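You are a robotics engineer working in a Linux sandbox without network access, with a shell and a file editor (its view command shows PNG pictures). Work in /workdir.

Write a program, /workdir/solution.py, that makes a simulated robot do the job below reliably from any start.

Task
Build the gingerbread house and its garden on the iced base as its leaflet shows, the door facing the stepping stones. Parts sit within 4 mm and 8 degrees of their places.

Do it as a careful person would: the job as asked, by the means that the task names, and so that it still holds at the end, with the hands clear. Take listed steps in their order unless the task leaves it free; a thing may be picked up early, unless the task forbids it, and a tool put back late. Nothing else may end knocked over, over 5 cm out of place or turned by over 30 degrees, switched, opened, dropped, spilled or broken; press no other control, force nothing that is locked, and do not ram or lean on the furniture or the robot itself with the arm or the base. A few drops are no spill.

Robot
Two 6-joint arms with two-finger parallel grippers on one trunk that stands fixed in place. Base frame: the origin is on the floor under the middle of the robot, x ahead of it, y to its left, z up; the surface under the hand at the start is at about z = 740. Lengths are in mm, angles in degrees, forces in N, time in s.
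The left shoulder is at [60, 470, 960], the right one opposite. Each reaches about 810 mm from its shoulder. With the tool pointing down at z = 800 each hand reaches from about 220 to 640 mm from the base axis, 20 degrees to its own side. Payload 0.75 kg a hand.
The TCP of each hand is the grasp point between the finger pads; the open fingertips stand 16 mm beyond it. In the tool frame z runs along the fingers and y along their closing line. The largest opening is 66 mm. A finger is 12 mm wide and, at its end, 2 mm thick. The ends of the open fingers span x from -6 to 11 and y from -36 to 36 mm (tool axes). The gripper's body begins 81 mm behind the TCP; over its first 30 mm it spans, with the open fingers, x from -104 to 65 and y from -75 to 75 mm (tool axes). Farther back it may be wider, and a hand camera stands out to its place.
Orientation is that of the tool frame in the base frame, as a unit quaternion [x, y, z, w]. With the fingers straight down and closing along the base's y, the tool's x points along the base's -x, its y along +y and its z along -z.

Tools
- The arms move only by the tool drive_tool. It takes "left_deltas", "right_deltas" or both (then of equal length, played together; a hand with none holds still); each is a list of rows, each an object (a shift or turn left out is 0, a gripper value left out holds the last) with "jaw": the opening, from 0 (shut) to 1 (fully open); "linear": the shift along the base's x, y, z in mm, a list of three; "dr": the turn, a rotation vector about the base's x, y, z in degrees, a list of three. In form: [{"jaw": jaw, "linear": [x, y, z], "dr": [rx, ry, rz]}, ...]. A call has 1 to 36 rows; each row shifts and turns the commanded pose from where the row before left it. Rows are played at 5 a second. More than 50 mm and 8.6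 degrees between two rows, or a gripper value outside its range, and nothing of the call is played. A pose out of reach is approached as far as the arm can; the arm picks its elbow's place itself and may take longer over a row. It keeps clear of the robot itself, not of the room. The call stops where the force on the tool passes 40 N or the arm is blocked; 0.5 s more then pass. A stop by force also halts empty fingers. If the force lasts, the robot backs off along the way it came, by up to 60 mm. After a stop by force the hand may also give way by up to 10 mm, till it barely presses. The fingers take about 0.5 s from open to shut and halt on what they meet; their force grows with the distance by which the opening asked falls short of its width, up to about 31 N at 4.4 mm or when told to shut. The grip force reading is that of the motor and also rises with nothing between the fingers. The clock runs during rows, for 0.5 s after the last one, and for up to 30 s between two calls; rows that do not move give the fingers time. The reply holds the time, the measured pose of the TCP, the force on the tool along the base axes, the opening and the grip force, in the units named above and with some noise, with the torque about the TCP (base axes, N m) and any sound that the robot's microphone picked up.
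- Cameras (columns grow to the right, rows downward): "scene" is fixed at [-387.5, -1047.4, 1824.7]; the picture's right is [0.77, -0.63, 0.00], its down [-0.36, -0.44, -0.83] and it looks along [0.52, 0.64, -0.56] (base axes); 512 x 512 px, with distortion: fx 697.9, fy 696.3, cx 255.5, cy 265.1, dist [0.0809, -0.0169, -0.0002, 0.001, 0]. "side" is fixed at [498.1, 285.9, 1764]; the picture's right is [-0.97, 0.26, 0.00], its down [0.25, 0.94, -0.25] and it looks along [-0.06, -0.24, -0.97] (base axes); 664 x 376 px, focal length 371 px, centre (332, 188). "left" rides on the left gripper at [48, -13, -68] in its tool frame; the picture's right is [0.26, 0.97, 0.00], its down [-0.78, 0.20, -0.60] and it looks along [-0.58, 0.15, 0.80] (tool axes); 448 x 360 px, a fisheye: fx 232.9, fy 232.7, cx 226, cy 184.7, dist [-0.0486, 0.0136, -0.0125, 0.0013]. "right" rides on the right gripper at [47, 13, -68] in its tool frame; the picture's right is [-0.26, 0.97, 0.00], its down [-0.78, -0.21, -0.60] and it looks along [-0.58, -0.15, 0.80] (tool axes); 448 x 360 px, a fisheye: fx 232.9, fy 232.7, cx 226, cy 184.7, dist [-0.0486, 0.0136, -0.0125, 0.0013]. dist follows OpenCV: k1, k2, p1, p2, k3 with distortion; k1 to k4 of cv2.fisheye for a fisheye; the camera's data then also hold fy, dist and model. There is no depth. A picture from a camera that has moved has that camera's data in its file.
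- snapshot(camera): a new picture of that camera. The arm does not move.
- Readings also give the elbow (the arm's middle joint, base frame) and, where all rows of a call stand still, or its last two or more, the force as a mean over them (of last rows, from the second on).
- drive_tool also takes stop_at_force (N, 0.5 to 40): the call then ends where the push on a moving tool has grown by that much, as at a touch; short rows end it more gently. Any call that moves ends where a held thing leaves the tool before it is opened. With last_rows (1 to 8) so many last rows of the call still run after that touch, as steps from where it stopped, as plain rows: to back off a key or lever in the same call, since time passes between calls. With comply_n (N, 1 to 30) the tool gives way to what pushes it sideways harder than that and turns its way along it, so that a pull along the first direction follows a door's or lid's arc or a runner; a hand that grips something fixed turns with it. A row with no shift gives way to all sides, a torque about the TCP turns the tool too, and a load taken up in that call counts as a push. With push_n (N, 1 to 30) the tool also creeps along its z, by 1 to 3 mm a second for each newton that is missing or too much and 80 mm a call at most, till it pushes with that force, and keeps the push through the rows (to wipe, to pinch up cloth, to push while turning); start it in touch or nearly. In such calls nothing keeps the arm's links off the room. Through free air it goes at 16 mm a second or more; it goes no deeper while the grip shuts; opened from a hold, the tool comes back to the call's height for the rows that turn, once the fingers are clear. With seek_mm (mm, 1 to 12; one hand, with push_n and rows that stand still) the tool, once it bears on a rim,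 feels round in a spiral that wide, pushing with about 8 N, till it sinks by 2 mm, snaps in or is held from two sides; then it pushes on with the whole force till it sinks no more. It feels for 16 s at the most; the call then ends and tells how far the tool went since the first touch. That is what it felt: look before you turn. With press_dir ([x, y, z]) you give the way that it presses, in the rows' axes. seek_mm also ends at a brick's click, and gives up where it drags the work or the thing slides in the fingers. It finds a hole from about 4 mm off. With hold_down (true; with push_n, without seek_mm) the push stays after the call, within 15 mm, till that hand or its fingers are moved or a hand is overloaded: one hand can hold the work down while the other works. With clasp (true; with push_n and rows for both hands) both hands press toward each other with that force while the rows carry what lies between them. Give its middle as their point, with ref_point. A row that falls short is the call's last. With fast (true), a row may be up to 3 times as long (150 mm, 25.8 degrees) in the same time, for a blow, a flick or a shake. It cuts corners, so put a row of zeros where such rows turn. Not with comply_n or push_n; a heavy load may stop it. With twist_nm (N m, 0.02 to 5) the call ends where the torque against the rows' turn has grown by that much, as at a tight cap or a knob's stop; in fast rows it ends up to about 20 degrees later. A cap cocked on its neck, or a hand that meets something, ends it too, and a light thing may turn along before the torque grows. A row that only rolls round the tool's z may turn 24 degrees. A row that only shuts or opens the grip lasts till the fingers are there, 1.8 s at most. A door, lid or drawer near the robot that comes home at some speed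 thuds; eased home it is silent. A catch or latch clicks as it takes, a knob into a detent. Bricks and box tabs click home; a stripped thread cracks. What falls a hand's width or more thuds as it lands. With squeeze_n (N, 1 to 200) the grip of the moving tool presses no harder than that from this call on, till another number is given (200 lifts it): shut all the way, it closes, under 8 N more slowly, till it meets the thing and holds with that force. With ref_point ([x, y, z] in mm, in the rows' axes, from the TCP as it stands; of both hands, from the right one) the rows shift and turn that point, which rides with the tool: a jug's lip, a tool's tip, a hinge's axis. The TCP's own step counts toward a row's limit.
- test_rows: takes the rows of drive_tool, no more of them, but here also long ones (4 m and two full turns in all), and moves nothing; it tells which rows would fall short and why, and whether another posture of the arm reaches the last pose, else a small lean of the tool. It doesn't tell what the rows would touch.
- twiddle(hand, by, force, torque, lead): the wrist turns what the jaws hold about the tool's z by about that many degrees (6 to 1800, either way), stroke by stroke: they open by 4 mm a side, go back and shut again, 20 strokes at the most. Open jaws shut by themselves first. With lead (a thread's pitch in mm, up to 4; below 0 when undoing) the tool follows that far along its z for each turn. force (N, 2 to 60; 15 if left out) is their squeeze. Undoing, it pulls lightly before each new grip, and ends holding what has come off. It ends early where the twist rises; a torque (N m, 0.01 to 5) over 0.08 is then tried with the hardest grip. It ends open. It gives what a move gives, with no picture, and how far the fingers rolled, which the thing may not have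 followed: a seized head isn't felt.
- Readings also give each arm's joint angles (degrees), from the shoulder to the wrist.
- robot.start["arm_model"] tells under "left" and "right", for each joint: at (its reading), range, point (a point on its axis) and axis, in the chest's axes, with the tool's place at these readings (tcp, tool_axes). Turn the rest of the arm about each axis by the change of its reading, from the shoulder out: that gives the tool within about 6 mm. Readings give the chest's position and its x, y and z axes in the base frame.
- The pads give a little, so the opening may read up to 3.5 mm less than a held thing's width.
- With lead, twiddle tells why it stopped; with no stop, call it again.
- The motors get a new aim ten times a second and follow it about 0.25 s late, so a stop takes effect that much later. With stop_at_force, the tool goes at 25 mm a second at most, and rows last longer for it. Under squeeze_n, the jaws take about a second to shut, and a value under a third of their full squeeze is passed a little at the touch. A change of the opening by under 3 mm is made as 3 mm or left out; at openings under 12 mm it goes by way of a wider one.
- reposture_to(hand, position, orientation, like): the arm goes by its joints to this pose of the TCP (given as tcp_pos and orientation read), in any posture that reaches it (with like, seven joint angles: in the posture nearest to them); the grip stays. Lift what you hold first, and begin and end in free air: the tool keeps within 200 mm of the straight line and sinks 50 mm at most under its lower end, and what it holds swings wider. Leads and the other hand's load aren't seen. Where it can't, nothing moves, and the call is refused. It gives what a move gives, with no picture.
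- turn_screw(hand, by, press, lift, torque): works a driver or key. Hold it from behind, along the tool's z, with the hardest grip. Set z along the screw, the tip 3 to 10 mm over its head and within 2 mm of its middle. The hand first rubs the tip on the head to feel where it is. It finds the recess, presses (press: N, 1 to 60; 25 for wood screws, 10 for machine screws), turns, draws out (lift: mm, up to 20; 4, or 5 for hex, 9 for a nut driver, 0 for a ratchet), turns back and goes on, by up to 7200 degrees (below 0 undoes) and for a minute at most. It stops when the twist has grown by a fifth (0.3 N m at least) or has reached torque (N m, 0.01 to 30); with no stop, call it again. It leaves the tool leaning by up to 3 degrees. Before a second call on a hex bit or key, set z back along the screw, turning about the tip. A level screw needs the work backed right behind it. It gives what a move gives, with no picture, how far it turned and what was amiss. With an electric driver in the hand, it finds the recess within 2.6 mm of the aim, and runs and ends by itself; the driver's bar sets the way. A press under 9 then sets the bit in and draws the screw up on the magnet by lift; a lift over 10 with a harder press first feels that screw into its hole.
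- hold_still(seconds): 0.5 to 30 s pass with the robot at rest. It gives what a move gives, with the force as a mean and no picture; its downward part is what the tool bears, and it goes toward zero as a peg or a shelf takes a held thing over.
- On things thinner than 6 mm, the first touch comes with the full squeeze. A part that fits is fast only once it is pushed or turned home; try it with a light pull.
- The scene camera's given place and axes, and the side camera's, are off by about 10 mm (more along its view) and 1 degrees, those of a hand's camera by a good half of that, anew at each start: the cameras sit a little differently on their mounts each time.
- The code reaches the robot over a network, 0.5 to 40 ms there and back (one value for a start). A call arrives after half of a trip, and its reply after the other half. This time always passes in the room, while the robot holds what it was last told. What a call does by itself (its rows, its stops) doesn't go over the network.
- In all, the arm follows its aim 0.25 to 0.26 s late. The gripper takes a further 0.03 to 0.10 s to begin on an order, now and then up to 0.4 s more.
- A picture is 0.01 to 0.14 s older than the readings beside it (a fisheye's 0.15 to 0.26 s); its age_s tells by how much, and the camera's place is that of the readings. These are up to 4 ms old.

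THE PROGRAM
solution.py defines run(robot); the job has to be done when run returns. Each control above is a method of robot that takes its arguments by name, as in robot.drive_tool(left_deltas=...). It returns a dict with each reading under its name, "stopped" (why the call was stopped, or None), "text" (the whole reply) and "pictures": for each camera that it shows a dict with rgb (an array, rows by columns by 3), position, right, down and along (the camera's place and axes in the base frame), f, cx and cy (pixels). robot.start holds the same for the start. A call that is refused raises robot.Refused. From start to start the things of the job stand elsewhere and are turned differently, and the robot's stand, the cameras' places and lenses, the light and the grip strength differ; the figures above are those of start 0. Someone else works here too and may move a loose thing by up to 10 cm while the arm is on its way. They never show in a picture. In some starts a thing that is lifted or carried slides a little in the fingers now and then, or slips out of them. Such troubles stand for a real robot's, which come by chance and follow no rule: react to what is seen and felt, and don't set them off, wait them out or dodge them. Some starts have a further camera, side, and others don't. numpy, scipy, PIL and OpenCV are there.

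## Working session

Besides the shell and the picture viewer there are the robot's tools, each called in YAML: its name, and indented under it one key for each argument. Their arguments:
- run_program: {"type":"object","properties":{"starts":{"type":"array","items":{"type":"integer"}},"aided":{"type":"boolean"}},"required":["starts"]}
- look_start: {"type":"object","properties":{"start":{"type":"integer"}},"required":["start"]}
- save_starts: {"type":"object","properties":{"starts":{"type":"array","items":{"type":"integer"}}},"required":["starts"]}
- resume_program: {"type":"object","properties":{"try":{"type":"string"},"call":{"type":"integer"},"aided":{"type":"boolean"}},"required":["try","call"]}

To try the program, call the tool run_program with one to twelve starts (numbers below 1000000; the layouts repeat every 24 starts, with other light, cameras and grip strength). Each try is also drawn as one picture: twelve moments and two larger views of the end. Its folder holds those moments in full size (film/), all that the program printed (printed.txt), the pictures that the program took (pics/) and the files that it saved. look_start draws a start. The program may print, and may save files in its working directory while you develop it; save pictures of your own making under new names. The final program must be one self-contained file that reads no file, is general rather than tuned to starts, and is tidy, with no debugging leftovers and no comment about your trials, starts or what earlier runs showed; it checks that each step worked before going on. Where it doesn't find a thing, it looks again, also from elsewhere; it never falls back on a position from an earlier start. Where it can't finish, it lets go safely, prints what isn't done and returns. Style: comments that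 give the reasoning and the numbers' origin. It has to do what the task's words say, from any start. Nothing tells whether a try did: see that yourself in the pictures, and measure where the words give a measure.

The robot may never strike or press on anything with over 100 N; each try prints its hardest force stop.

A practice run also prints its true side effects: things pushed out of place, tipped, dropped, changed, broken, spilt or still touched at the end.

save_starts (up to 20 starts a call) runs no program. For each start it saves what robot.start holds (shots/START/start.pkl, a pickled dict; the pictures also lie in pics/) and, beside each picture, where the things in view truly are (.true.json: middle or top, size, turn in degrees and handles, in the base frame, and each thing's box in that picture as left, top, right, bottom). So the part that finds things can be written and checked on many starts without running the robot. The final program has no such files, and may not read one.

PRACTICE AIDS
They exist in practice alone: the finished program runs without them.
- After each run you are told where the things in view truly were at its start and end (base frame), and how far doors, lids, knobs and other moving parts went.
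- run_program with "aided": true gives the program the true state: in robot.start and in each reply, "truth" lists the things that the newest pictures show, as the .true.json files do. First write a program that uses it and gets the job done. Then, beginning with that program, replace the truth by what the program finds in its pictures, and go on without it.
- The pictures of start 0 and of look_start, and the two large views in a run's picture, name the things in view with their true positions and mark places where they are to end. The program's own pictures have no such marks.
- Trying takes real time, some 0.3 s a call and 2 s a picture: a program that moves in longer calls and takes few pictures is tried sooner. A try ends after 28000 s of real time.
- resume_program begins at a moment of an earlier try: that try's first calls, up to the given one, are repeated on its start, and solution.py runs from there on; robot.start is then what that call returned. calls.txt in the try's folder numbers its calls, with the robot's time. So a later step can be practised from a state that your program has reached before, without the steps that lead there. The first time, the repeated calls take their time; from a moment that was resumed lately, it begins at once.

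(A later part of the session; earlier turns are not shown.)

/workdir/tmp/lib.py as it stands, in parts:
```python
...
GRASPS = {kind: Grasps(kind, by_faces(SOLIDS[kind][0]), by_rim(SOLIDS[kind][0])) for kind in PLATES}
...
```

```bash
cd /workdir; cat src/f_arm.py src/g_bench.py
```

```text
# ---------------------------------------------------------------------------------------------
# One arm
# ---------------------------------------------------------------------------------------------

# Plates need a firm hold, or they turn between the pads. Sweets crack under the full squeeze, and
# soft ones keep a dent from 7 N on, which a light squeeze passes a little at the touch.
SQUEEZE = {**dict.fromkeys(PLATES, 25.0),
           'roof': 7.0, 'candy stick': 7.0, 'lollipop': 6.0, 'stem': 4.0, 'cap': 4.0}
# The squeezes of two hands add up, and from about 55 N they crush a plate. A taker's first touch
# may come with the full squeeze whatever limit is set, so the giver eases off to this before.
EASED = 6.0


class Arm(Chain):
    """Drives the true tool pose: the joint readings plus `zero`, which calibration finds."""
    # Measured against the readings: a joint sticks till its order leads it by so many degrees.
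    STICK = np.array([0.15, 0.9, 0.35, 0.15, 0.19, 0.14])

    def __init__(self, robot, name):
        super().__init__(name)
        self.robot, self.name = robot, name
        self.zero, self.trim, self.stick = np.zeros(6), np.zeros(6), self.STICK
        self.load, self.hold = None, None   # the thing in the hand, and its pose in the tool frame
        self.grasp, self.width = None, 0.0   # the tool's pose on it as meant, and its width there
        self.faults = 0   # how often the load has failed to go in with this hold
        self.claim = None   # postures that the other arm has to keep out of
        self.read(robot.start)
        picture = robot.start['pictures'][name]
        camera = shift(*picture['position'])
        camera[:3, :3] = Rotation.from_matrix(
            np.transpose([picture[axis] for axis in ('right', 'down', 'along')])).as_matrix()
        self.mount = self.given_mount = inverse(self.pose) @ camera
        self.home = shift(300, -300 * self.sign, 1000) @ aim(35 * self.sign)
        self.order = self.pose   # the pose that the robot is commanded to

    def read(self, reply):
        """The joint angles come rounded to 0.1 degrees; the tool's reading sharpens them."""
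        q = np.delete(reply[f'{self.name}_joint angles'], 2)
        tool = shift(*reply[f'{self.name}_tcp_pos'])
        tool[:3, :3] = Rotation.from_quat(reply[f'{self.name}_orientation']).as_matrix()
        self.reading = q + np.linalg.lstsq(
            np.vstack([np.eye(6), self.jacobian(q)]),
            np.r_[np.zeros(6), difference(self.forward(q), tool)], rcond=None)[0]
        self.gap, self.force = reply[f'{self.name}_finger_gap'], reply[f'{self.name}_grip_force']
        if self.load:
            self.load.pose = self.pose @ self.hold

    @property
    def q(self):
        return self.reading + self.zero

    @property
    def pose(self):
        return self.forward(self.q)

    def balls(self, q=None, gap=None, loaded=True):
        """The hand, the forearm and the load as balls in the room, for one or many postures."""
        frames = self.links(self.q if q is None else q)
        hand = hand_balls(self.gap if gap is None else gap)
        if self.load and loaded:
            hand = np.vstack([hand, carried(self.hold, PART_BALLS[self.load.kind])])
        return np.concatenate([carried(frames[-1], hand), carried(frames[2], FOREARM_BALLS)], -2)

    def reserved(self):
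        """The balls where the arm is, and where it has said that it is about to go."""
        postures = self.q if self.claim is None else np.vstack([self.q, self.claim])
        return self.balls(postures).reshape(-1, 4)

    def holds(self, width):
        """Whether the fingers stand on something that wide. The pads give by some millimetres."""
        return 0.6 * width - 2 < self.gap < width + 2.5

    def check_load(self):
        if self.load and not self.holds(self.width):
            self.load.lost, self.load = True, None
            raise Trouble(f'the {self.name} hand has lost its load')

    def anchor(self):
        """Command the arm, in absolute terms, to where it stands.

        Rows are relative, and the robot drops without a word what it cannot do of them: near a
        limit, near itself, after a stop. All later rows would then be off by as much.
        """
        q = np.clip(self.solve(self.pose), JOINT_LOW, JOINT_HIGH)
        order = self.order_for(q)
        with contextlib.suppress(self.robot.Refused):   # the other hand may be too near
            self.read(self.robot.reposture_to(
                hand=self.name, position=order[:3, 3].tolist(),
                orientation=Rotation.from_matrix(order[:3, :3]).as_quat().tolist(),
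                like=np.insert(q - self.zero, 2, 0).tolist()))
            self.order = order

    def play(self, orders, gap=None, lag=35.0, **options):
        """Send poses (as the robot reads them) as rows. The tool may trail them by `lag`."""
        rows, poses = [], [self.order]
        for order in orders:
            step = difference(poses[-1], order)
            count = int(max(norm(step[:3]) / 49, norm(step[3:]) / 8.5)) + 1
            row = {'linear': (step[:3] / count).tolist(), 'dr': (step[3:] / count).tolist()}
            rows += [row if gap is None else {**row, 'jaw': min(gap / OPEN, 1.0)}] * count
            poses += [moved(order, -step * k / count) for k in reversed(range(count))]
        for first in range(0, len(rows), 36):
            reply = self.robot.drive_tool(**{f'{self.name}_deltas': rows[first:first + 36]},
                                          **options)
            self.read(reply)
            self.order = poses[min(first + 36, len(rows))]
            behind = apart(self.order, self.forward(self.reading)) > lag
            if reply['stopped'] or behind:
                self.order = self.forward(self.reading)
                self.anchor()
            self.check_load()
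            if reply['stopped'] or behind:
                raise Trouble(f'the {self.name} arm did not get there: {reply["stopped"] or "it lags"}')

    def order_for(self, q, lead=0.0):
        """The order that holds the joints at q, where shoulder and elbow sag under the arm."""
        frames = self.links(q)
        levers = [norm(frames[-1][..., :2, 3] + 3 * frames[4][..., :2, 3]
                       - 4 * frames[k][..., :2, 3]) / 4 for k in (1, 2)]
        sag = np.multiply.outer(levers[0], [0, -0.002, 0, 0, 0, 0])
        sag += np.multiply.outer(levers[1], [0, 0, -0.0014, 0, 0, 0])
        return self.forward(q - self.zero + sag + self.trim + lead)

    def follow(self, path, gap=None, free=True):
        """Go through joint postures, one a row, leading each joint by its friction.

        In free air, what a joint misses by tells its sag and its friction at this place.
        """
        ways = np.transpose([courses(steps) for steps in np.diff([self.q, *path], axis=0).T])
        orders = list(self.order_for(path, self.stick * ways))
        # The last row takes the lead off again, or the joints would creep on.
        self.play(orders + [orders[-1], self.order_for(path[-1])], gap)
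        if free and apart(self.forward(path[-1]), self.pose) < 9:   # else something held it back
            miss = 0.25 * np.clip(path[-1] - self.q, -0.6, 0.6)
            self.trim += miss
            self.stick = np.clip(self.stick + miss * ways[-1], 0.5 * self.STICK, 2 * self.STICK)

    def straight(self, pose, pace):
        """Postures along the straight line to a pose, `pace` mm a row and slower at its end."""
        step = difference(self.pose, pose)
        rows = max(norm(step[:3]) / pace, norm(step[3:]) / min(pace, 7.0))
        return self.solve(np.array([moved(self.pose, step * share) for share in eased(rows)]))

    def glide(self, pose, pace=10.0, free=True):
        self.follow(self.straight(pose, pace), free=free)

    def settle(self, pose, within):
        """Try again, a few times at most. Each try scatters by 0.7 mm sideways and 1 mm in height."""
        for _ in range(3):
            if norm(difference(self.pose, pose) * [1, 1, 0.6, 1, 1, 1]) > within:
                self.follow(self.solve(pose)[None])

    def grip(self, gap, squeeze=18.0):
        self.play([self.order], gap, squeeze_n=squeeze)

    def shut_on(self, kind, width):
        """Returns whether the fingers have met the part."""
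        gap = self.gap
        with contextlib.suppress(Trouble):   # a part that rattles between the pads stops the call
            self.grip(0, SQUEEZE[kind])
        return self.gap < gap - 2 and self.holds(width)


def courses(steps):
    """For each of a joint's steps: the way it is going, or 0 where it hardly goes anywhere."""
    runs = np.r_[0, np.cumsum(np.diff(np.sign(steps)) != 0)]
    return np.clip(np.bincount(runs, steps)[runs] / 0.05, -1, 1)


def eased(rows):
    """Shares of a way that takes `rows` rows at full speed, with a soft start and a softer end."""
    speeds = np.r_[0.4, 0.75, np.ones(int(max(np.ceil(rows - 2.4), 0))), 0.7, 0.4, 0.15]
    speeds = speeds if rows > 1.2 else np.array([0.5, 0.5, 0.2])
    return np.cumsum(speeds) / speeds.sum()


# ---------------------------------------------------------------------------------------------
# The bench: what stands where, and how the arms get about without touching it
# ---------------------------------------------------------------------------------------------

def ball_gaps(a, b):
    """The least gap between each cloud of balls in a and the one cloud b."""
    squares = (a[..., None, :3] ** 2).sum(-1) + (b[:, :3] ** 2).sum(-1) - 2 * a[..., :3] @ b[:, :3].T
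    return (np.sqrt(np.maximum(squares, 0)) - a[..., 3:] - b[:, 3]).min((-1, -2))


def gap_to(balls, things):
    """The least gap between each cloud of balls and these things, as far as it is under 30 mm."""
    points, gaps = balls[..., :3], np.full(balls.shape[:-2], 30.0)
    low, high = points.reshape(-1, 3).min(0) - 70, points.reshape(-1, 3).max(0) + 70
    for thing in things:
        if norm(thing.centre - np.clip(thing.centre, low, high)) < norm(thing.size):
            gaps = np.minimum(gaps, (thing.distance(points) - balls[..., 3]).min(-1))
    return gaps


def from_side(way, weight=0.06):
    """A wish for Bench.post: to be seen from that direction."""
    return lambda ways, _: weight * angle_between(ways, way)


def across(pose, rise=0.7, weight=0.12):
    """A wish for Bench.post: to see a plate, or what a hand holds, from either of its faces."""
    sides = unit(np.outer([1, -1], pose[:3, 1]) + rise * Z)
    return lambda ways, _: weight * angle_between(ways[:, None], sides).min(1)


class Bench:
    ROOMY = 22.0   # the gap kept on free moves: the arm strays up to 10 mm from its path
    ALOOF = 34.0   # the gap kept from the other arm: nearer, the robot cuts moves short

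    def __init__(self, robot):
        self.robot = robot
        self.arms = [Arm(robot, name) for name in ('left', 'right')]
        self.things = []
        self.base = self.rack = None
        # Till the table is surveyed: keep over the tallest part, and short of a leaning leaflet.
        self.floor, self.far_end = TABLE + 115, 650.0
        self.left_end, self.right_end = np.inf, -np.inf   # of the room for the kit
        self.idle = self.setbacks = 0   # the steps, and the mishaps, since a part last went in
        self.random = np.random.default_rng(0)
        self.balance = {arm: np.ones(3, np.float32) for arm in self.arms}

    def other(self, arm):
        return self.arms[arm is self.arms[0]]

    def whim(self, shape=None):
        """A chance cost that grows while nothing gets done, so that no plan fails over and over."""
        return (1.5 * self.setbacks + 0.5 * max(self.idle - 5, 0)) * self.random.random(shape)

    def standing(self, *but):
        """The things that are in no hand."""
        loads = [arm.load for arm in self.arms]
        return [thing for thing in self.things if thing not in but and thing not in loads]

    def clearance(self, balls, things):
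        """The least gap between each cloud of balls and the room with these things in it."""
        x, y, z = np.moveaxis(balls[..., :3], -1, 0)
        gaps = np.minimum(z - self.floor, np.maximum(x - 170, z - 835))   # the robot's platform
        gaps = np.minimum(gaps, np.hypot(x - 20, y) - 60)                 # its post
        shoulders = np.stack([x - 60, np.abs(y) - 470, np.maximum(z - 980, 0)], -1)
        gaps = np.minimum(gaps, norm(shoulders) - 100)                    # and its shoulders
        gaps = np.minimum(gaps, 0.9 * (self.far_end - x) + 0.42 * (z - TABLE))
        # To the left of the rack stands someone else's work, up to 80 mm high.
        beside = np.maximum(self.left_end - y, 310 - x)
        gaps = np.minimum(gaps, np.maximum(beside, z - TABLE - 80))
        return np.minimum((gaps - balls[..., 3]).min(-1), gap_to(balls, things))

    def room_for(self, arm, q, gap=None, mind_other=True):
        """The gap that an arm would have in each posture, from the room and the other arm."""
        balls = arm.balls(q, gap)
        gaps = self.clearance(balls, self.standing())
        if not mind_other:
            return gaps
        return np.minimum(gaps, ball_gaps(balls, self.other(arm).reserved()) * self.ROOMY / self.ALOOF)

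    def detours(self, arm, goal, tight):
        """Lists of postures through which a way may lead, the plainest first.

        A tight end is best left, or come to, from above or along the fingers.
        """
        def off(pose, up, back):
            return [arm.solve(arm.lifted(pose @ shift(z=-back), up))] if up or back else []

        def length(ends):
            return sum(sum(end) or 300 * (gap < self.ROOMY - 3) for end, gap in zip(ends, tight))

        ends = [(0, 0), (50, 0), (0, 50), (110, 0), (50, 70)]
        for first, last in sorted(itertools.product(ends, ends), key=length):
            yield off(arm.pose, *first) + off(goal, *last)
        random = np.random.default_rng(0)
        for spread in np.linspace(0, 1, 24):
            first, last = (off(pose, random.uniform(10, 90), random.uniform(0, 70))[0]
                           for pose in (arm.pose, goal))
            middle = (first + last) / 2 + random.normal(size=6) * 25 * spread
            middle[:3] += (arm.solve(arm.home) - middle)[:3] * random.uniform(0.3, 1)
            yield [first, np.clip(middle, JOINT_LOW, JOINT_HIGH), last]

    def way(self, arm, goal, gap, roomy):
        """Joint postures, one a row, that lead to the goal pose clear of everything, or None.

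        Near its ends, where it is slow, a way may be as tight as those ends are.
        """
        start, end = arm.q, arm.solve(goal)
        width = max(arm.gap, gap or 0)
        tight = self.room_for(arm, np.array([start, end]), width) - 2.5
        for corners in self.detours(arm, goal, tight) if self.room_for(arm, end, gap) > 0 else []:
            corners = np.array([start, *corners, end])
            fine = np.vstack([np.linspace(a, b, int(np.abs(b - a).max() / 2) + 2)[:-1]
                              for a, b in zip(corners[:-1], corners[1:])] + [end])
            poses = arm.forward(fine)
            shifts = norm(np.diff(poses[:, :3, 3], axis=0))
            turns = np.degrees(norm(np.diff(poses[:, :3, :3], axis=0).reshape(-1, 9)) / np.sqrt(2))
            gone = np.r_[0, np.cumsum(np.maximum(shifts, 2 * turns))]
            leeway = 0.25 * np.maximum(np.array([gone, gone[-1] - gone]) - 45, 0)
            needed = np.minimum(roomy, (tight[:, None] + leeway).min(0))
            if all((self.room_for(arm, fine[k::5], width) >= needed[k::5]).all()
                   for k in (0, 2, 4) if k < len(fine)):
                pace = np.interp(needed[1:], (6, self.ROOMY), (0.3, 1))
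                rows = np.max([shifts / 44, turns / 7.6, np.abs(np.diff(fine, axis=0)).max(1) / 10],
                              axis=0)
                rows = np.r_[0, np.cumsum(rows / pace + 1e-6)]
                at = eased(rows[-1]) * rows[-1]
                return np.transpose([np.interp(at, rows, joint) for joint in fine.T])
        return None

    def travel(self, arm, goal, gap=None, shoo=True, must=True):
        """A free move. The other arm goes home first if it is in the way and may be shooed."""
        other = self.other(arm)
        crowded = shoo and ball_gaps(arm.balls(arm.solve(goal), gap), other.balls()) < self.ALOOF
        path = None if crowded else self.way(arm, goal, gap, self.ROOMY)
        if path is None and shoo:
            with contextlib.suppress(Trouble):
                self.send_home(other)
            path = self.way(arm, goal, gap, self.ROOMY)
        if path is None and must:
            path = self.way(arm, goal, gap, self.ROOMY / 2)
        if path is None and must and goal is not arm.home:
            self.send_home(arm)
            path = self.way(arm, goal, gap, self.ROOMY / 2)
        if path is not None:
            arm.trim *= 0.6   # what was learnt at one spot holds only in part at the next
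            arm.anchor()
            arm.follow(path, gap)
        elif must:
            raise Trouble(f'no free way for the {arm.name} arm')
        return path is not None

    def send_home(self, arm):
        if norm(difference(arm.pose, arm.home)) > 25:
            self.travel(arm, arm.home, shoo=False)

    def snap(self, arm):
        """A picture from where the arm stands. The still row first brings fresh readings."""
        arm.play([arm.order])
        picture = self.robot.snapshot(camera=arm.name)['pictures'][arm.name]
        hands = np.vstack([arm.balls(loaded=False)[:2 * len(FINGER)],
                           self.other(arm).balls(loaded=False)])
        view = View(picture, arm.pose @ arm.mount, hands)
        view.balance = self.balance[arm]
        return view

    def look(self, *args, **options):
        return self.snap(self.post(*args, **options))

    def post(self, spots, arms=None, distances=(170, 220, 280), wish=from_side(Z), but=(), shoo=True):
        """Send an empty hand to the best place from which its camera sees these points.

        `wish` adds a cost, in seconds of travel, for each way to the eye and its posture.
        """
        spots = np.reshape(spots, (-1, 3))
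        distance, slope, bearing, roll = grid(distances, (5, 20, 35, 50, 65, 80), span(0, 330, 30),
                                              span(0, 330, 30))
        # The fingers fill the picture's lower half, so the middle goes 16 degrees above its axis.
        cameras = (shift(*spots.mean(0)) @ turn(2, bearing) @ turn(1, slope) @ shift(z=distance)
                   @ turn(0, 180) @ turn(2, roll) @ turn(0, -16))
        offers = []
        for arm in arms or [arm for arm in self.arms if not arm.load]:
            poses = cameras @ inverse(arm.mount)
            index = np.flatnonzero(arm.slack(poses) > 5)
            q = arm.solve(poses[index])
            costs = np.abs(q - arm.q).max(1) / 45 + (distance[index] - distances[0]) / 25
            costs += wish(unit(cameras[index, :3, 3] - spots.mean(0)), q) + self.whim(len(q))
            offers += [(cost, i, self.arms.index(arm), poses[i], False)
                       for cost, i in zip(costs, index)]
        # Each offer is weighed roughly, then with what hides the points, then tried.
        heapq.heapify(offers)
        things, sight, tries = [t for t in self.things if t not in but], {}, 0
        while offers and tries < 10:
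            cost, i, side, pose, weighed = heapq.heappop(offers)
            arm = self.arms[side]
            q, blockers = arm.solve(pose), self.other(arm).balls(loaded=False)
            if not weighed:
                if (side, i // 12) not in sight:
                    sight[side, i // 12] = in_sight(cameras[i, :3, 3], spots, blockers, things).mean()
                if sight[side, i // 12] > 0.15 and self.room_for(arm, q, OPEN, not shoo) > self.ROOMY:
                    crowded = ball_gaps(arm.balls(q, OPEN), blockers) < self.ALOOF
                    cost += 8 * (1 - sight[side, i // 12]) + 3 * crowded
                    heapq.heappush(offers, (cost, i, side, pose, True))
                continue
            with contextlib.suppress(Trouble):
                if self.travel(arm, pose, OPEN, shoo, must=tries > 3):
                    return arm
            tries += 1
        raise Trouble('no place to look from')
```

```bash
cd /workdir; cat src/c_shapes.py; cat tmp/ed.py; cat tmp/p3.py; cat tmp/dbg.py; cat tmp/e16.py
```

```text
# ---------------------------------------------------------------------------------------------
# The kit's shapes, measured on close-up pictures of its parts
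# ---------------------------------------------------------------------------------------------

class Solid:
    """An outline in x and z, either `thick` along y or else spun about z; its origin is `at`."""
    CELL, RIM = 0.5, 60.0   # the distance map's cell size and how far it extends past the outline

    def __init__(self, half, thick=None, at=(0, 0, 0)):
        half = np.array(half, float)
        self.half, self.thick, self.at = half, thick, np.array(at, float)
        self.outline = np.vstack([half, [p * [-1, 1] for p in half[::-1] if p[0] > 0]])
        self.low, high = self.outline.min(0) - self.RIM, self.outline.max(0) + self.RIM
        inside = np.zeros(np.ceil((high - self.low) / self.CELL).astype(int)[::-1], np.uint8)
        corners = np.round((self.outline - self.low) / self.CELL * 16).astype(np.int32)
        cv2.fillPoly(inside, [corners], 1, shift=4)
        outward, inward = (cv2.distanceTransform(m, cv2.DIST_L2, 5) for m in (1 - inside, inside))
        self.map = (outward - np.maximum(inward - 1, 0)) * self.CELL
        width, bottom, top = half[:, 0].max(), half[:, 1].min(), half[:, 1].max()
        self.centre = self.at + (bottom + top) / 2 * Z
        self.size = np.array([width, thick / 2 if thick else width, (top - bottom) / 2])

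    def planar(self, x, z):
        """Distance from the outline, negative inside; never more than about RIM."""
        rows, columns = self.map.shape
        i = np.clip((z - self.low[1]) / self.CELL + 0.5, 0, rows - 1).astype(np.intp)
        j = np.clip((x - self.low[0]) / self.CELL + 0.5, 0, columns - 1).astype(np.intp)
        return self.map[i, j]

    def distance(self, p):
        p = p - self.at
        if self.thick is None:
            return self.planar(np.hypot(p[..., 0], p[..., 1]), p[..., 2])
        a, b = self.planar(p[..., 0], p[..., 2]), np.abs(p[..., 1]) - self.thick / 2
        return np.hypot(np.maximum(a, 0), np.maximum(b, 0)) + np.minimum(np.maximum(a, b), 0)


def box(x, y, z, at=(0, 0, 0)):
    return Solid([(x / 2, 0), (x / 2, z)], y, at)


# Each kind is a list of solids in one frame: z up, the origin in the middle of its underside
# (a lollipop's in its ball, the candy stick's halfway along).
BALL = 52.0   # from the middle of a lollipop's ball to the end of its stick
BALL_RADIUS, STICK_RADIUS = 11.25, 2.3
KNOB = -6 * X
SOLIDS = {
    'wall': [Solid([(54, 0), (54, 60), (45.6, 60), (44.1, 57), (44.1, 32), (35.9, 32), (35.9, 57),
                    (34.4, 60)], 7)],
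    'window gable': [Solid([(36.4, 0), (37.9, 3), (37.9, 23.3), (46.1, 23.3), (46.1, 3), (47.6, 0),
                            (55.5, 0), (55.5, 20), (59.5, 34), (66.7, 42), (62.8, 45.8),
                            (56, 42.6), (0, 90)], 7)],
    'footed tree': [Solid([(15, 0), (15, 9), (26, 9), (15.5, 31), (20.3, 31), (11, 49.5),
                           (15, 49.5), (7.2, 67), (5.1, 67), (3.6, 64), (3.6, 38)], 6)],
    'pointed tree': [Solid([(3.6, 29.5), (3.6, 3), (5.1, 0), (26, 0), (15.5, 22), (20.3, 22),
                            (11, 40.5), (15, 40.5), (0, 74)], 6)],
    'fence': [Solid([(25, 0), (25, 32), (19.35, 38), (13.7, 32), (13.7, 21), (5.65, 21),
                     (5.65, 32), (0, 38)], 6)],
    # A roof's plate, the pad under it that fits between the gables, and the meringue on top.
    'roof': [box(73, 120, 6.7, 1.8 * Z), box(50, 69, 1.8),
             Solid([(9.4, 8), (9.6, 20), (6.6, 25.3), (0, 31)], at=KNOB)],
    'candy stick': [Solid([(4.5, -55), (4.5, 55)])],
    'lollipop': [Solid([(1.2, -BALL), (STICK_RADIUS, 1.5 - BALL)] + [
        (BALL_RADIUS * np.sin(a), -BALL_RADIUS * np.cos(a)) for a in np.linspace(0.2, np.pi, 16)])],
    'stem': [Solid([(2.6, 0), (4, 2), (4, 14), (9, 14), (9.3, 19), (6.5, 36), (4, 36), (4, 42),
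                    (2.4, 44)])],
    'cap': [Solid([(13.4, 0), (14.8, 2.8), (13.9, 8), (9.3, 15.3)])],
    'base': [box(268, 200, 2), box(256, 188, 18)],
    'rack': [box(277, 198, 16)],
    'block': [box(80, 190, 20)],
    'leaflet': [Solid([(125, 0), (0, 270)], 420)],   # an A3 card that leans back on its stand
}
SOLIDS['door gable'] = [Solid([(0, 39), (6.3, 37.3), (10.8, 32.8), (12.5, 26.5), (12.5, 0)]
                              + [tuple(p) for p in SOLIDS['window gable'][0].half], 7)]
PLATES = ('wall', 'window gable', 'door gable', 'footed tree', 'pointed tree', 'fence')
HOLDERS = ('base', 'rack', 'block')

# The base: x toward the trees, -y toward the fences. Its slots (x, y, size in x and y) and holes
# (x, y, radius) leave a part some 0.6 mm of play to each side.
BASE_TOP, SLOT_DEPTH, HOLE_DEPTH = 18.0, 9.0, 14.0
SLOTS = [(-77, 28, 8.2, 109.3), (7, 28, 8.2, 109.3), (90, 57, 31.3, 7.2), (90, -18, 31.3, 7.2),
         (-95, -81, 51.3, 7.2), (30, -81, 51.3, 7.2), (92, -81, 51.3, 7.2)]
HOLES = [(-85, -52, 2.8), (2, -52, 2.8), (43, -47, 4.4)]
STONES = [(-35, -30, 6.1), (-39, -46, 6.1), (-32, -62, 6.1), (-35, -80, 6.1)]
SUNK, PLANTED = BASE_TOP - SLOT_DEPTH, BASE_TOP - HOLE_DEPTH
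PITCH = 40.2   # of the gables' slopes
# A roof lies on the slopes with its eave in the gables' hooks, scallops hanging down.
ROOF_SEAT = shift(56, 0, BASE_TOP + 42.6) @ turn(1, PITCH) @ shift(-35.7, 0, -1.8)

# The leaflet, picture by picture: what goes where on the base. The order within a picture is free.
LEAFLET = [
    [('wall', flat(x, 28, 90, SUNK)) for x in (-77, 7)],
    [('window gable', flat(-35, 68, 0, BASE_TOP)), ('door gable', flat(-35, -12, 0, BASE_TOP))],
    [('roof', flat(-35, 28, yaw, 0) @ ROOF_SEAT) for yaw in (0, 180)],
    [('candy stick', shift(-35, 28, BASE_TOP + 100) @ turn(0, 90))],
    [('footed tree', flat(90, y, 0, SUNK)) for y in (57, -18)],
    [('pointed tree', flat(90, y, 90, BASE_TOP)) for y in (57, -18)],
    [('stem', shift(43, -47, PLANTED))]
    + [('lollipop', shift(x, -52, PLANTED + BALL)) for x in (-85, 2)],
    [('cap', shift(43, -47, PLANTED + 36))],
    [('fence', flat(x, -81, 0, SUNK)) for x in (-95, 30, 92)],
]
PARTS = sum(LEAFLET, [])
# No finger fits into the groove between the roofs, so the candy stick's seat is where it is let go.
FALL = {'candy stick': 4.8}   # from there to where it comes to rest

# The ways in which a loose part lies on a level top, as its pose over that top; steadiest first.
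RESTS = {kind: [shift(z=SOLIDS[kind][0].thick / 2) @ turn(0, 90)] for kind in PLATES}
RESTS.update({'roof': [shift()], 'candy stick': [shift(z=4.5) @ turn(0, 90)],
              'lollipop': [shift(z=BALL_RADIUS) @ turn(0, 79.8)],
              'stem': [shift(z=9.2) @ turn(0, 99.4) @ shift(z=-19), shift()],
              'cap': [shift(), shift(z=15.3) @ turn(0, 180)]})


class Thing:
    """Something on the table or in a hand."""

    def __init__(self, kind, pose):
        self.kind, self.pose = kind, pose
        self.seat = None   # once built in: its pose on the base
        self.lost = False   # it is not at its pose any more
        solids = SOLIDS[kind]
        low = np.min([solid.centre - solid.size for solid in solids], axis=0)
        high = np.max([solid.centre + solid.size for solid in solids], axis=0)
        self.middle, self.size = (low + high) / 2, (high - low) / 2

    @property
    def centre(self):
        return apply(self.pose, self.middle)

    def distance(self, points, within=55.0):
        """From the surface, negative inside; past `within` the bounding box stands in for it."""
        local = (points - self.pose[:3, 3]) @ self.pose[:3, :3]
        out = norm(np.maximum(np.abs(local - self.middle) - self.size, 0))
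        near = out < within
        out[near] = np.min([solid.distance(local[near]) for solid in SOLIDS[self.kind]], axis=0)
        return out


# ---------------------------------------------------------------------------------------------
# The hand as a cloud of balls (x, y, z, radius in the tool frame)
# ---------------------------------------------------------------------------------------------

TIP_X, TIP_Z, TIP_HALF = 3.3, 15.5, 5.4   # middle and half width of a fingertip's edge


def finger_balls():
    """A finger is a wedge that widens by 0.3 and thickens by 0.36 mm for each mm from its tip."""
    balls = []
    for depth in (1, 3, 6, 10, 14, 19, 25, 32, 40, 50, 60, 72, 85):
        grown = min(depth, 68)
        radius, half = 1 + 0.14 * grown, TIP_HALF + 0.3 * grown
        for x in np.linspace(radius - half, half - radius, 4):
            balls.append((TIP_X - 0.03 * grown + x, 0.08 * grown + radius, TIP_Z - depth, radius))
    return np.array(balls)


FINGER = finger_balls()
BODY = np.array([(0, y, -97, 21) for y in span(-57, 57, 19)]                     # rail
                + [(0, 0, z, 34) for z in (-125, -160, -195)]                    # motor, wrist
                + [(-45, 0, -122, 20), (-80, -6, -116, 26), (-80, 6, -116, 26)]  # housing
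                + [(50, y, -73, 14) for y in (-13, 13)] + [(35, 0, -95, 16)])    # camera


HAND_BALLS = np.vstack([FINGER, FINGER * [1, -1, 1, 1], BODY])
OPEN = 66.0   # the largest opening


def hand_balls(gap):
    """The balls at one opening, or at each of many."""
    sides = np.repeat([0.5, -0.5, 0], [len(FINGER), len(FINGER), len(BODY)])
    return HAND_BALLS + np.multiply.outer(gap, np.outer(sides, [0, 1, 0, 0]))


def carried(pose, balls):
    points = apply(pose, balls[..., :3])
    return np.concatenate([points, np.broadcast_to(balls[..., 3:], points.shape[:-1] + (1,))], -1)


def part_balls(solid):
    """Balls along a solid's rim, or along its axis if it is round."""
    if solid.thick is None:
        heights = np.linspace(solid.half[0, 1], solid.half[-1, 1], 14)[1:-1]
        return np.c_[0 * heights, 0 * heights, heights, np.interp(heights, *solid.half.T[::-1])]
    points, normals = along(np.vstack([solid.outline, solid.outline[:1]]), 14)
    radius = min(solid.size)
    if solid.size[2] == radius:   # a slab that lies flat
        x, y = grid(*(np.linspace(radius - s, s - radius, 6) for s in solid.size[:2]))
        return np.c_[x, y, 0 * x + radius, 0 * x + radius]
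    return np.insert(points - radius * normals, [1, 2], [0, radius], axis=1)


def along(corners, step):
    """Points along an open, anticlockwise 2D polyline, each with its outward normal."""
    points, normals = [], []
    for a, b in zip(corners[:-1], corners[1:]):
        count = max(1, round(norm(b - a) / step))
        points += [a + (b - a) * (k + 0.5) / count for k in range(count)]
        normals += [unit(b - a)[::-1] * [1, -1]] * count
    return np.array(points), np.array(normals)


FOREARM_BALLS = np.array([(0, 0, z, 38.0) for z in span(0, 300, 37.5)])
PART_BALLS = {kind: np.vstack([part_balls(solid) + [*solid.at, 0] for solid in solids])
              for kind, solids in SOLIDS.items()}
def sub(p,a,b,n=1):
    p='/workdir/src/'+p; s=open(p).read(); assert a in s,(p,a); open(p,'w').write(s.replace(a,b) if n==0 else s.replace(a,b,n))
def between(p,a,b,new):
    "replace from the start of a up to the start of b (b=None: to the end)"
    p='/workdir/src/'+p; s=open(p).read(); i=s.index(a); j=len(s) if b is None else s.index(b,i+1); open(p,'w').write(s[:i]+new+s[j:])
"pointed tree against footed tree at the hover: by the base, and by the footed tree's own fit"
from q3 import *
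import sys
def builder(run,i,k):
    V=part(run,i-3,i+1); V0=part(run,28,40)
    b=state(V0+V,len(V0)+2,k); return b,V[1:3]
R=[]
for run in sorted(glob.glob('/workdir/runs/03[67]_*'))[int(sys.argv[1])::2]:
    run=run.split('/')[-1]
    for l in open(f'/workdir/runs/{run}/note.txt'):
        if 'lower pointed' not in l: continue
        i=int(l[1:].split(']')[0].split()[2]); b,W=builder(run,i,int(run[-3:]))
        arm=[a for a in b.arms if a.load][0]
        if W[0].d['arm']!=arm.name: continue
        try: b.sight_base(W)
        except Trouble: continue
        b.gauge(arm,W); foot=min([t for t in b.built() if t.kind=='footed tree'],key=lambda t:norm(t.centre-arm.load.centre))
        f=b.refit(foot.kind,foot.pose,W,[foot],[1]); tr=W[0].d['truth']+W[1].d['truth']
        T=[min([np.array(t['centre']) for t in tr if n in t['name']],key=lambda c:norm(c-p)) for n,p in(('pointed',arm.load.centre),('footed',foot.centre))]
        if norm(T[1]-foot.centre)>12 or norm(T[0]-arm.load.centre)>12: continue
        M=b.base.pose[:3,:3]; true=(T[0]-T[1])@M
        old,new=((arm.load.centre-c)@M-true for c in(foot.centre,f.thing.centre))
        R.append(np.r_[old[:2],new[:2],f.match,f.count])
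        if max(np.abs(R[-1][:4]))>2: print(run[-3:],i,R[-1].round(1))
R=np.array(R); print(len(R),'rms',np.sqrt((R[:,:4]**2).mean(0)).round(2),'match',np.percentile(R[:,4],[5,25,50]).round(2),'count',np.percentile(R[:,5],[5,25,50]))


# ---- development only ----
import resource, pickle, time, traceback, os
np.set_printoptions(precision=2,suppress=True,linewidth=170)
NOTE=open('note.txt','w'); T0=time.time(); VIEWS=[]; MOVES=[]; NOW={'t':0,'calls':0,'wait':0}
def say(*a): print('[%4.0f %4.0f %3d]'%(time.time()-T0,NOW['t'],len(VIEWS)),*a,file=NOTE,flush=True)
class Spy:
    def __init__(s,r): s.r=r; s.start=r.start; s.Refused=r.Refused
    def __getattr__(s,n):
        def f(**kw):
            t=time.time()
            try: r=getattr(s.r,n)(**kw)
            except s.Refused as e: say('REFUSED',n,str(e)[:110]); raise
            NOW['wait']+=time.time()-t; NOW['calls']+=1; NOW['t']=r.get('t',NOW['t']); NOW['last']=r
            if r.get('stopped'): say('STOP',r['stopped'])
            return r
        return f
def wrap_method(cls,name):
    def deco(g):
        f=getattr(cls,name); setattr(cls,name,lambda s,*a,**k:g(f,s,*a,**k))
    return deco
@wrap_method(Bench,'snap')
def _(f,s,arm):
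    v=f(s,arm); v.index=len(VIEWS); r=NOW['last']; p=r['pictures'][arm.name]
    VIEWS.append(dict(pic={**p,'rgb':cv2.imencode('.png',p['rgb'])[1]},pose=v.pose,hands=v.hands,balance=v.balance,arm=arm.name,reading=arm.reading,zero=arm.zero,mount=arm.mount,truth=r.get('truth'),
        things=[(t.kind,t.pose.copy(),t.seat is not None,any(a.load is t for a in s.arms)) for t in s.things],call=NOW['calls'],t=NOW['t']))
    return v
@wrap_method(Arm,'follow')
def _(f,s,path,*a,**k):
    q0=s.q; f(s,path,*a,**k); MOVES.append((s.name,q0,path[-1],s.q,s.trim.copy(),np.diff(np.vstack([q0,path]),axis=0)[-1],len(path)))
DONE=[0,0]
def dump():
    while DONE[0]<len(VIEWS):
        a,b=DONE[0],min(DONE[0]+90,len(VIEWS)); pickle.dump(dict(views=VIEWS[a:b],moves=MOVES[DONE[1]:]),open('log_%04d.pkl'%a,'wb')); DONE[:]=b,len(MOVES); VIEWS[a:b]=[0]*(b-a)
def finish():
    dump(); say('end; waited %.0f cpu %.0f calls %d rss %d'%(NOW['wait'],time.process_time(),NOW['calls'],resource.getrusage(0).ru_maxrss/1024))
def trace(cls,name,show=lambda s,a,r:''):
    @wrap_method(cls,name)
    def _(f,s,*a,**k):
        try: r=f(s,*a,**k)
        except Trouble as e:
            if not hasattr(e,'told'): e.told=1; say(name,'TROUBLE',e,[(x.name,x.lineno) for x in traceback.extract_tb(e.__traceback__) if x.name not in('_','<lambda>')])
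            raise
        t=show(s,a,r)
        if t is not None: say(name,t)
        return r
def tinfo(t): return '%s %s'%(t.kind,t.centre.round())
trace(Handler,'pick',lambda s,a,r:'%s %s %s tilt %.0f gap %.1f slack %.0f'%(r,tinfo(a[0]),a[1].name,angle_between(a[1].pose[:3,2],-Z),a[1].gap,a[1].slack(a[1].pose)))
trace(Handler,'hand_over',lambda s,a,r:'%s'%s.other(a[0]).pose[:3,3].round()); trace(Handler,'put_down',lambda s,a,r:a[1][:3,3].round()); trace(Handler,'drag',lambda s,a,r:'%s %s'%(tinfo(a[0]),a[1]))
trace(Builder,'find_holder',lambda s,a,r:'%s %.0f'%(tinfo(a[0]),yaw_of(a[0].pose)))
LASTFIT=[]
@wrap_method(Fit,'__init__')
def _(f,s,*a,**k): f(s,*a,**k); LASTFIT.append(s); del LASTFIT[:-12]
def finfo(f): return 'm%.2f n%d %s'%(f.match,f.count,f.step.round(1))
STK=[]
_fs=find_stick
def find_stick(views,pose):
    r=_fs(views,pose); STK[:]=['sc %s turn %.0f'%(r[1],angle_between(r[0][:3,2],pose[:3,2]))]; return r
@wrap_method(Handler,'gauge')
def _(f,s,arm,views):
    LASTFIT.clear(); STK.clear(); r=f(s,arm,views); b=max(LASTFIT,key=lambda x:x.match-.03*LASTFIT.index(x)); at=''
    if LOW:
        Q=inverse(s.base.pose@LOW[0])@arm.load.pose
        at='AT %s'%difference(np.eye(4),Q).round(1) if not STK else 'TIP %s lean %.0f'%((apply(Q,-BALL*Z)+BALL*Z).round(1),angle_between(Q[:3,2],Z))
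    say('  gauge v%d'%len(views),'' if r else 'UNSEEN','try%d'%LASTFIT.index(b),finfo(b),*STK,at); return r
trace(Handler,'sight_base',lambda s,a,r:None if min(f.match for f in LASTFIT[-1-len(a[0]):])>.7 and max(norm(f.step[:3]) for f in LASTFIT[-1-len(a[0]):])<2 else ' | '.join('m%.2f n%d %s'%(f.match,f.count,f.step[:3].round(1)) for f in LASTFIT[-1-len(a[0]):]))
trace(Builder,'inspect',lambda s,a,r:tinfo(a[0])+finfo(LASTFIT[-1]))
trace(Builder,'verify',lambda s,a,r:('SEATED ' if a[0].seat is not None else 'UNSEATED ')+tinfo(a[0])+finfo(LASTFIT[-1]))
trace(Builder,'review',lambda s,a,r:'done')
def after(b): pass
trace(Builder,'follow',lambda s,a,r:tinfo(a[0])+finfo(LASTFIT[-1]))
trace(Builder,'take_stock',lambda s,a,r:'missing %s'%s.missing)
trace(Builder,'prepare',lambda s,a,r:'missing %s %s'%(s.missing,[tinfo(t) for t in s.things if t.kind not in PLATES]))
trace(Builder,'step',lambda s,a,r:None)
@wrap_method(Handler,'close_on')
def _(f,s,arm,thing,grasp,width):
    say('  pregrasp',finfo(LASTFIT[-1]))
    try: f(s,arm,thing,grasp,width)
    finally: say('  closed %.1f/%.0f force %.1f'%(arm.gap,width,NOW['last'][arm.name+'_grip_force']),difference(np.eye(4),inverse(thing.pose@grasp)@arm.pose).round(1))
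LOW=[]
@wrap_method(Handler,'lower')
def _(f,s,arm,seat,*a):
    LOW.append(seat); say('lower',arm.load.kind,arm.name,'tilt %.0f slack %.0f'%(angle_between(arm.pose[:3,2],-Z),arm.slack(arm.pose))); B[:]=[s]
    try: return f(s,arm,seat,*a)
    finally: LOW.clear()
B=[]
@wrap_method(Arm,'glide')
def _(f,s,goal,*a,**k):
    f(s,goal,*a,**k)
    if LOW:
        P=inverse(B[0].base.pose@LOW[0]); say('    aim',(P@goal@s.hold)[:3,3].round(1),'err',difference(P@goal@s.hold,P@s.load.pose).round(1))
@wrap_method(Surveyor,'confirm')
def _(f,s,fit):
    r=f(s,fit); say('confirm',fit.thing.kind,fit.thing.centre.round(),round(fit.match,2),bool(r),finfo(LASTFIT[-1]),len(LASTFIT[-1].views)); return r
SKIP=[]; LIMIT=[1e9]; MAXSET=[99]
@wrap_method(Planner,'todo')
def _(f,s): return [p for p in f(s) if p[0] not in SKIP]
@wrap_method(Builder,'step')
def _(f,s):
    if NOW['t']>LIMIT[0] or s.setbacks>MAXSET[0]: raise TimeoutError('time')
    if len(VIEWS)-DONE[0]>60: dump()
    try: return f(s)
    except Trouble: raise
    except Exception: say(traceback.format_exc()); raise
def layout(robot):
    b=[t for t in robot.start['truth'] if 'base' in t['name']][0]['centre']
    return min(BASES,key=lambda k:norm(np.array(BASES[k])-b[:2]))
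HOUSE=['wall','window gable','door gable','roof','candy stick']; GARDEN=[k for k in RESTS if k not in HOUSE]
def run(robot):
    setup(robot); b=Builder(Spy(robot))
    try: b.work(); b.wind_up(); after(b); say('TODO',[k for k,_ in b.todo()])
    except Exception: say(traceback.format_exc()); b.snap(b.arms[0])
    finish()
BASES={0: (505, 56), 1: (556, 67), 2: (472, 41), 3: (449, 77), 4: (506, 42), 5: (544, 73), 6: (509, 30), 7: (552, -20), 8: (552, -70), 9: (447, -7), 10: (509, -70), 11: (556, -12), 12: (566, 28), 13: (527, -49), 14: (538, 37), 15: (531, -86), 16: (632, -109), 17: (537, 42), 18: (535, -165), 19: (536, -48), 20: (538, -41), 21: (538, 41), 22: (539, 89), 23: (563, -21)}
```

```bash
cd /workdir/tmp; cat p1.py; cat p2.py; cat q3.py st.py s1.py s2.py; python3 -c "
from lib import *
for k,g in GRASPS.items(): print(k,len(g.costs),(g.costs<5).sum(),(g.costs<2).sum())"; cat ../src/a_maths.py
```

```text
from q3 import *
import time
def st(run,i,k):
    V=part(run,0,45)+part(run,i-12,i+3); return V,state(V,45+12,k)
if __name__=='__main__':
  for k,i in ((151,150),(152,186),(155,363)):
    V,b=st('037_start%d'%k,i,k); arm=[a for a in b.arms if a.load][0]; kind,seat=b.todo()[0]; G=GRASPS[kind]
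    print(k,kind,arm.name,len(G.costs),'rim',(G.widths>8).sum(),'held',inverse(arm.hold)[:3,2].round(2),inverse(arm.hold)[:3,3].round(0))
    sc=b.seat_costs(kind,seat)
    for a in b.arms:
        ok=np.isfinite(sc[a]); print('  ',a.name,'finite',ok.sum(),'faces',(ok&(G.widths<8)).sum(),'min',sc[a].min().round(1),'tilts',np.unique(np.degrees(np.arctan2(G.tools[ok,0,2],-G.tools[ok,2,2])).round()))
    print('   seating now',b.plan_seating(arm,b.base.pose@seat)[0])
    t0=time.time()
    try: r=b.plan_pass(arm,sc); print('  ok',r[0][:3,2],r[1])
    except Trouble as e: print(e)
    print(time.time()-t0)
from p1 import *
for k,i in ((153,178),(155,405),(145,333)):
    V,b=st('037_start%d'%k,i,k); kind,seat=b.todo()[0]; G=GRASPS[kind]; t=b.loose(kind)[0]
    print(k,kind,t.centre.round(),t.pose[:3,2].round(2),'seat',(b.base.pose@seat)[:3,3].round(),'base',b.base.centre.round(),yaw_of(b.base.pose).round())
    print('   near',[(o.kind,o.centre.round(),round(float(o.distance(apply(t.pose,PART_BALLS[kind][:,:3])).min()))) for o in b.standing(t) if o.distance(apply(t.pose,PART_BALLS[kind][:,:3])).min()<30])
    sc=b.seat_costs(kind,seat)
    for a in b.arms:
        tools=G.around(t.pose); s=strain(a,tools); c=crowding(tools.reshape(-1,4,4),np.repeat(G.widths,tools.shape[1]),b.standing(t),b.clearance).reshape(s.shape)
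        print('  ',a.name,'seat finite',np.isfinite(sc[a]).sum(),sc[a].min().round(1),'pick',b.offers(a,kind,t.pose,t).min().round(1),'strain ok',np.isfinite(s).sum(),'crowd ok',np.isfinite(c).sum(),'both',np.isfinite(s+c).sum())
"fences in the rack: surveys, and 140's later looks"
from st import *
import re
def part(run,lo,hi):
    out={}
    for f in sorted(glob.glob(f'/workdir/runs/{run}/log*.pkl')):
        a=int(f[-8:-4])
        if a>hi or a+95<lo: continue
        for j,d in enumerate(pickle.load(open(f,'rb'))['views']):
            if lo<=a+j<hi:
                v=S.View({**d['pic'],'rgb':cv2.imdecode(d['pic']['rgb'],1)},d['pose'],d['hands']); v.balance=d['balance']; v.d=d; out[a+j]=v
    return [out[k] for k in sorted(out)]
def marks(run,word): return [int(m.group(1)) for l in open('../runs/%s/note.txt'%run) for m in [re.match(r'\[ *\d+ +\d+ +(\d+)\] '+word,l)] if m]
if __name__=='__main__':
  FITS=[]; _i=S.Fit.__init__
  def init(s,k,*a,**kw): _i(s,k,*a,**kw); FITS.append(s)
  S.Fit.__init__=init
  for k in range(134,144):
    run='036_start%d'%k; e=marks(run,'prepare')[0]; V=part(run,0,e+1); b=state(V,e,k)
    true=[t.centre for t in b.things if t.kind=='fence']; b.things=[t for t in b.things if t.kind!='fence']; b.missing=['fence']*4; FITS.clear()
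    b.find_racked(V[8:22]); print(k,len(b.missing),' '.join('%.0f:m%.2f n%d'%(min(norm(f.thing.centre-c) for c in true),f.match,f.count) for f in sorted(FITS,key=lambda f:-f.evidence)[:7]),flush=True)
  run='036_start140'
  for e in marks(run,'take_stock')[1:]:
    s=max(x for x in marks(run,'follow base') if x<e); V=part(run,s-10,e+1); b=state(V,len(V)-1,140)
    b.things=[t for t in b.things if t.kind!='fence' or t.seat is not None]; b.missing=['fence']*2; FITS.clear(); b.find_racked(V[:-1])
    print(e,len(b.missing),' '.join('%s:m%.2f n%d'%(f.thing.centre.round(),f.match,f.count) for f in sorted(FITS,key=lambda f:-f.evidence)[:4]),flush=True)
    for j,batch in enumerate(b.lying('fence',V[:10])):
        near=lambda spot:[v for v in sorted(V[:10],key=lambda v:norm(v.eye-spot)) if v.shows(spot[None])[0]][:3]
        F=[b.fit('fence',g,near(S.Thing('fence',g).centre)) for g in batch]
        print('    ',j,' '.join('%s %.0f:m%.2f n%d%s'%(f.thing.centre.round(),yaw_of(f.pose),f.share,f.count,'' if b.plausible(f.thing) else 'X') for f in F))
        if j==1: break
"state(V,i): a Builder on a kinematic stand-in, as things stood at view i"
from sv import *
import lib as S
class Rb:
    class Refused(Exception): pass
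    def __init__(s,k): s.start=pickle.load(open(f'/workdir/shots/{k%24}/start.pkl','rb'))
def state(V,i,k=0):
    b=S.Builder(Rb(k)); d=V[i].d
    for arm in b.arms:
        w=[v for v in V[:i+2] if v.d['arm']==arm.name][-1].d if arm.name!=d['arm'] else d
        arm.reading,arm.zero,arm.mount=w['reading'],w['zero'],w['mount']; arm.gap=w.get('gap',66)
        def go(path,gap=None,free=True,arm=arm):
            arm.reading=path[-1]-arm.zero; arm.gap=arm.gap if gap is None else gap
            if arm.load: arm.load.pose=arm.pose@arm.hold
        arm.follow=go; arm.anchor=lambda:None
    for kind,p,seated,held in d['things']:
        t=S.Thing(kind,p); b.things.append(t)
        if kind=='base': b.base=t
        if kind=='rack': b.rack=t; b.left_end=355
        if kind=='block': b.right_end=t.centre[1]-115
        if seated:
            t.seat=inverse(b.base.pose)@p
        if held:
            arm=min(b.arms,key=lambda a:norm(a.pose[:3,3]-t.centre)); arm.load=t; arm.hold=inverse(arm.pose)@p; arm.grasp=inverse(arm.hold)
            arm.width={'lollipop':23,'roof':19,'stem':18,'cap':28.5,'candy stick':9}.get(kind,6.5); arm.gap=arm.width-2
    r0=[t for t in next(v for v in V if any(t[0]=='rack' for t in v.d['things']) and any(t[0]=='block' for t in v.d['things'])).d['things'] if t[0]=='rack'][0]
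    b.rack_place=S.Thing('rack',r0[1]); b.left_end=b.rack_place.centre[1]+125; b.floor,b.far_end=TABLE,np.inf; b.arranged=True
    return b
def setup(robot):
    LIMIT[0]=3400; MAXSET[0]=3
def setup(robot):
    LIMIT[0]=1300; MAXSET[0]=3; SKIP[:]=HOUSE+['footed tree','pointed tree','fence']
wall 762 348 164
window gable 372 258 122
door gable 504 258 115
footed tree 726 690 590
pointed tree 592 574 444
fence 890 546 390
roof 960 960 960
candy stick 132 132 132
lollipop 890 890 890
stem 216 216 216
cap 102 102 102
"""Build the gingerbread house and its garden on the iced base, in the leaflet's order.

Units are mm, degrees and N. A pose is a 4x4 matrix; most helpers take whole stacks of them.
"""
import contextlib
import copy
import heapq
import itertools

import cv2
import numpy as np
from scipy.optimize import least_squares
from scipy.spatial.transform import Rotation

TABLE = 740.0   # height of the table top, from the task
X, Y, Z = np.eye(3)


class Trouble(Exception):
    """A step did not work out; the caller looks again and tries anew."""


# ---------------------------------------------------------------------------------------------
# Poses
# ---------------------------------------------------------------------------------------------

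def shift(x=0.0, y=0.0, z=0.0):
    x, y, z = np.broadcast_arrays(x, y, z)
    pose = np.tile(np.eye(4), x.shape + (1, 1))
    pose[..., :3, 3] = np.stack([x, y, z], -1)
    return pose


def turn(axis, angle):
    """Rotation about axis 0, 1 or 2 (x, y or z)."""
    angle = np.radians(angle)
    pose = np.tile(np.eye(4), np.shape(angle) + (1, 1))
    i, j = (axis + 1) % 3, (axis + 2) % 3
    pose[..., i, i] = pose[..., j, j] = np.cos(angle)
    pose[..., j, i] = np.sin(angle)
    pose[..., i, j] = -np.sin(angle)
    return pose


def flat(x, y, yaw, z=TABLE):
    return shift(x, y, z) @ turn(2, yaw)


def inverse(pose):
    out = np.array(pose)
    out[..., :3, :3] = np.swapaxes(pose[..., :3, :3], -1, -2)
    out[..., :3, 3] = -np.einsum('...ij,...j->...i', out[..., :3, :3], pose[..., :3, 3])
    return out


def apply(pose, points):
    """Points (n, 3) carried by one pose or by each pose of a stack; a single point works too."""
    points = np.asarray(points, float)
    if points.ndim == 1:
        return pose[..., :3, :3] @ points + pose[..., :3, 3]
    return points @ np.swapaxes(pose[..., :3, :3], -1, -2) + pose[..., None, :3, 3]


def nudge(step):
    """The pose for a shift step[:3] and a rotation vector step[3:]."""
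    pose = shift(*step[:3])
    pose[:3, :3] = cv2.Rodrigues(np.radians(np.array(step[3:], float)))[0]
    return pose


def difference(a, b):
    """Shift and rotation vector, in the outer frame's axes, that lead from pose a to pose b."""
    rotation = Rotation.from_matrix(b[:3, :3] @ a[:3, :3].T).as_rotvec(degrees=True)
    return np.r_[b[:3, 3] - a[:3, 3], rotation]


def apart(a, b):
    """The distance between two poses, where a degree counts as 5 mm."""
    return norm(difference(a, b) * [1, 1, 1, 5, 5, 5])


def moved(pose, step):
    """The pose shifted by step[:3] and turned about its own origin by step[3:] (outer axes)."""
    out = np.array(pose)
    out[..., :3, 3] += step[:3]
    if len(step) > 3:
        out[..., :3, :3] = nudge(step)[:3, :3] @ pose[..., :3, :3]
    return out


def raised(pose, height):
    return moved(pose, height * Z)


def norm(v):
    return np.linalg.norm(v, axis=-1)


def unit(v):
    return v / np.maximum(norm(v), 1e-9)[..., None]


def angle_between(a, b):
    return np.degrees(np.arccos(np.clip((unit(a) * unit(b)).sum(-1), -1, 1)))


def heading(v):
    return np.degrees(np.arctan2(v[..., 1], v[..., 0]))


def yaw_of(pose):
    return heading(pose[..., :3, 0])


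def wrap(angle):
    return (angle + 180.0) % 360.0 - 180.0


def grid(*axes):
    """All combinations of the axes' values, as one flat array per axis."""
    return [a.ravel() for a in np.meshgrid(*axes, indexing='ij')]


def span(low, high, step):
    return np.arange(low, high + step / 2, step)


def aim(bearing, tilt=0.0, roll=0.0):
    """Tool orientation: fingers `tilt` off straight down, pointing out along `bearing`."""
    return turn(2, bearing) @ turn(1, 180.0 - np.asarray(tilt)) @ turn(2, roll)
```

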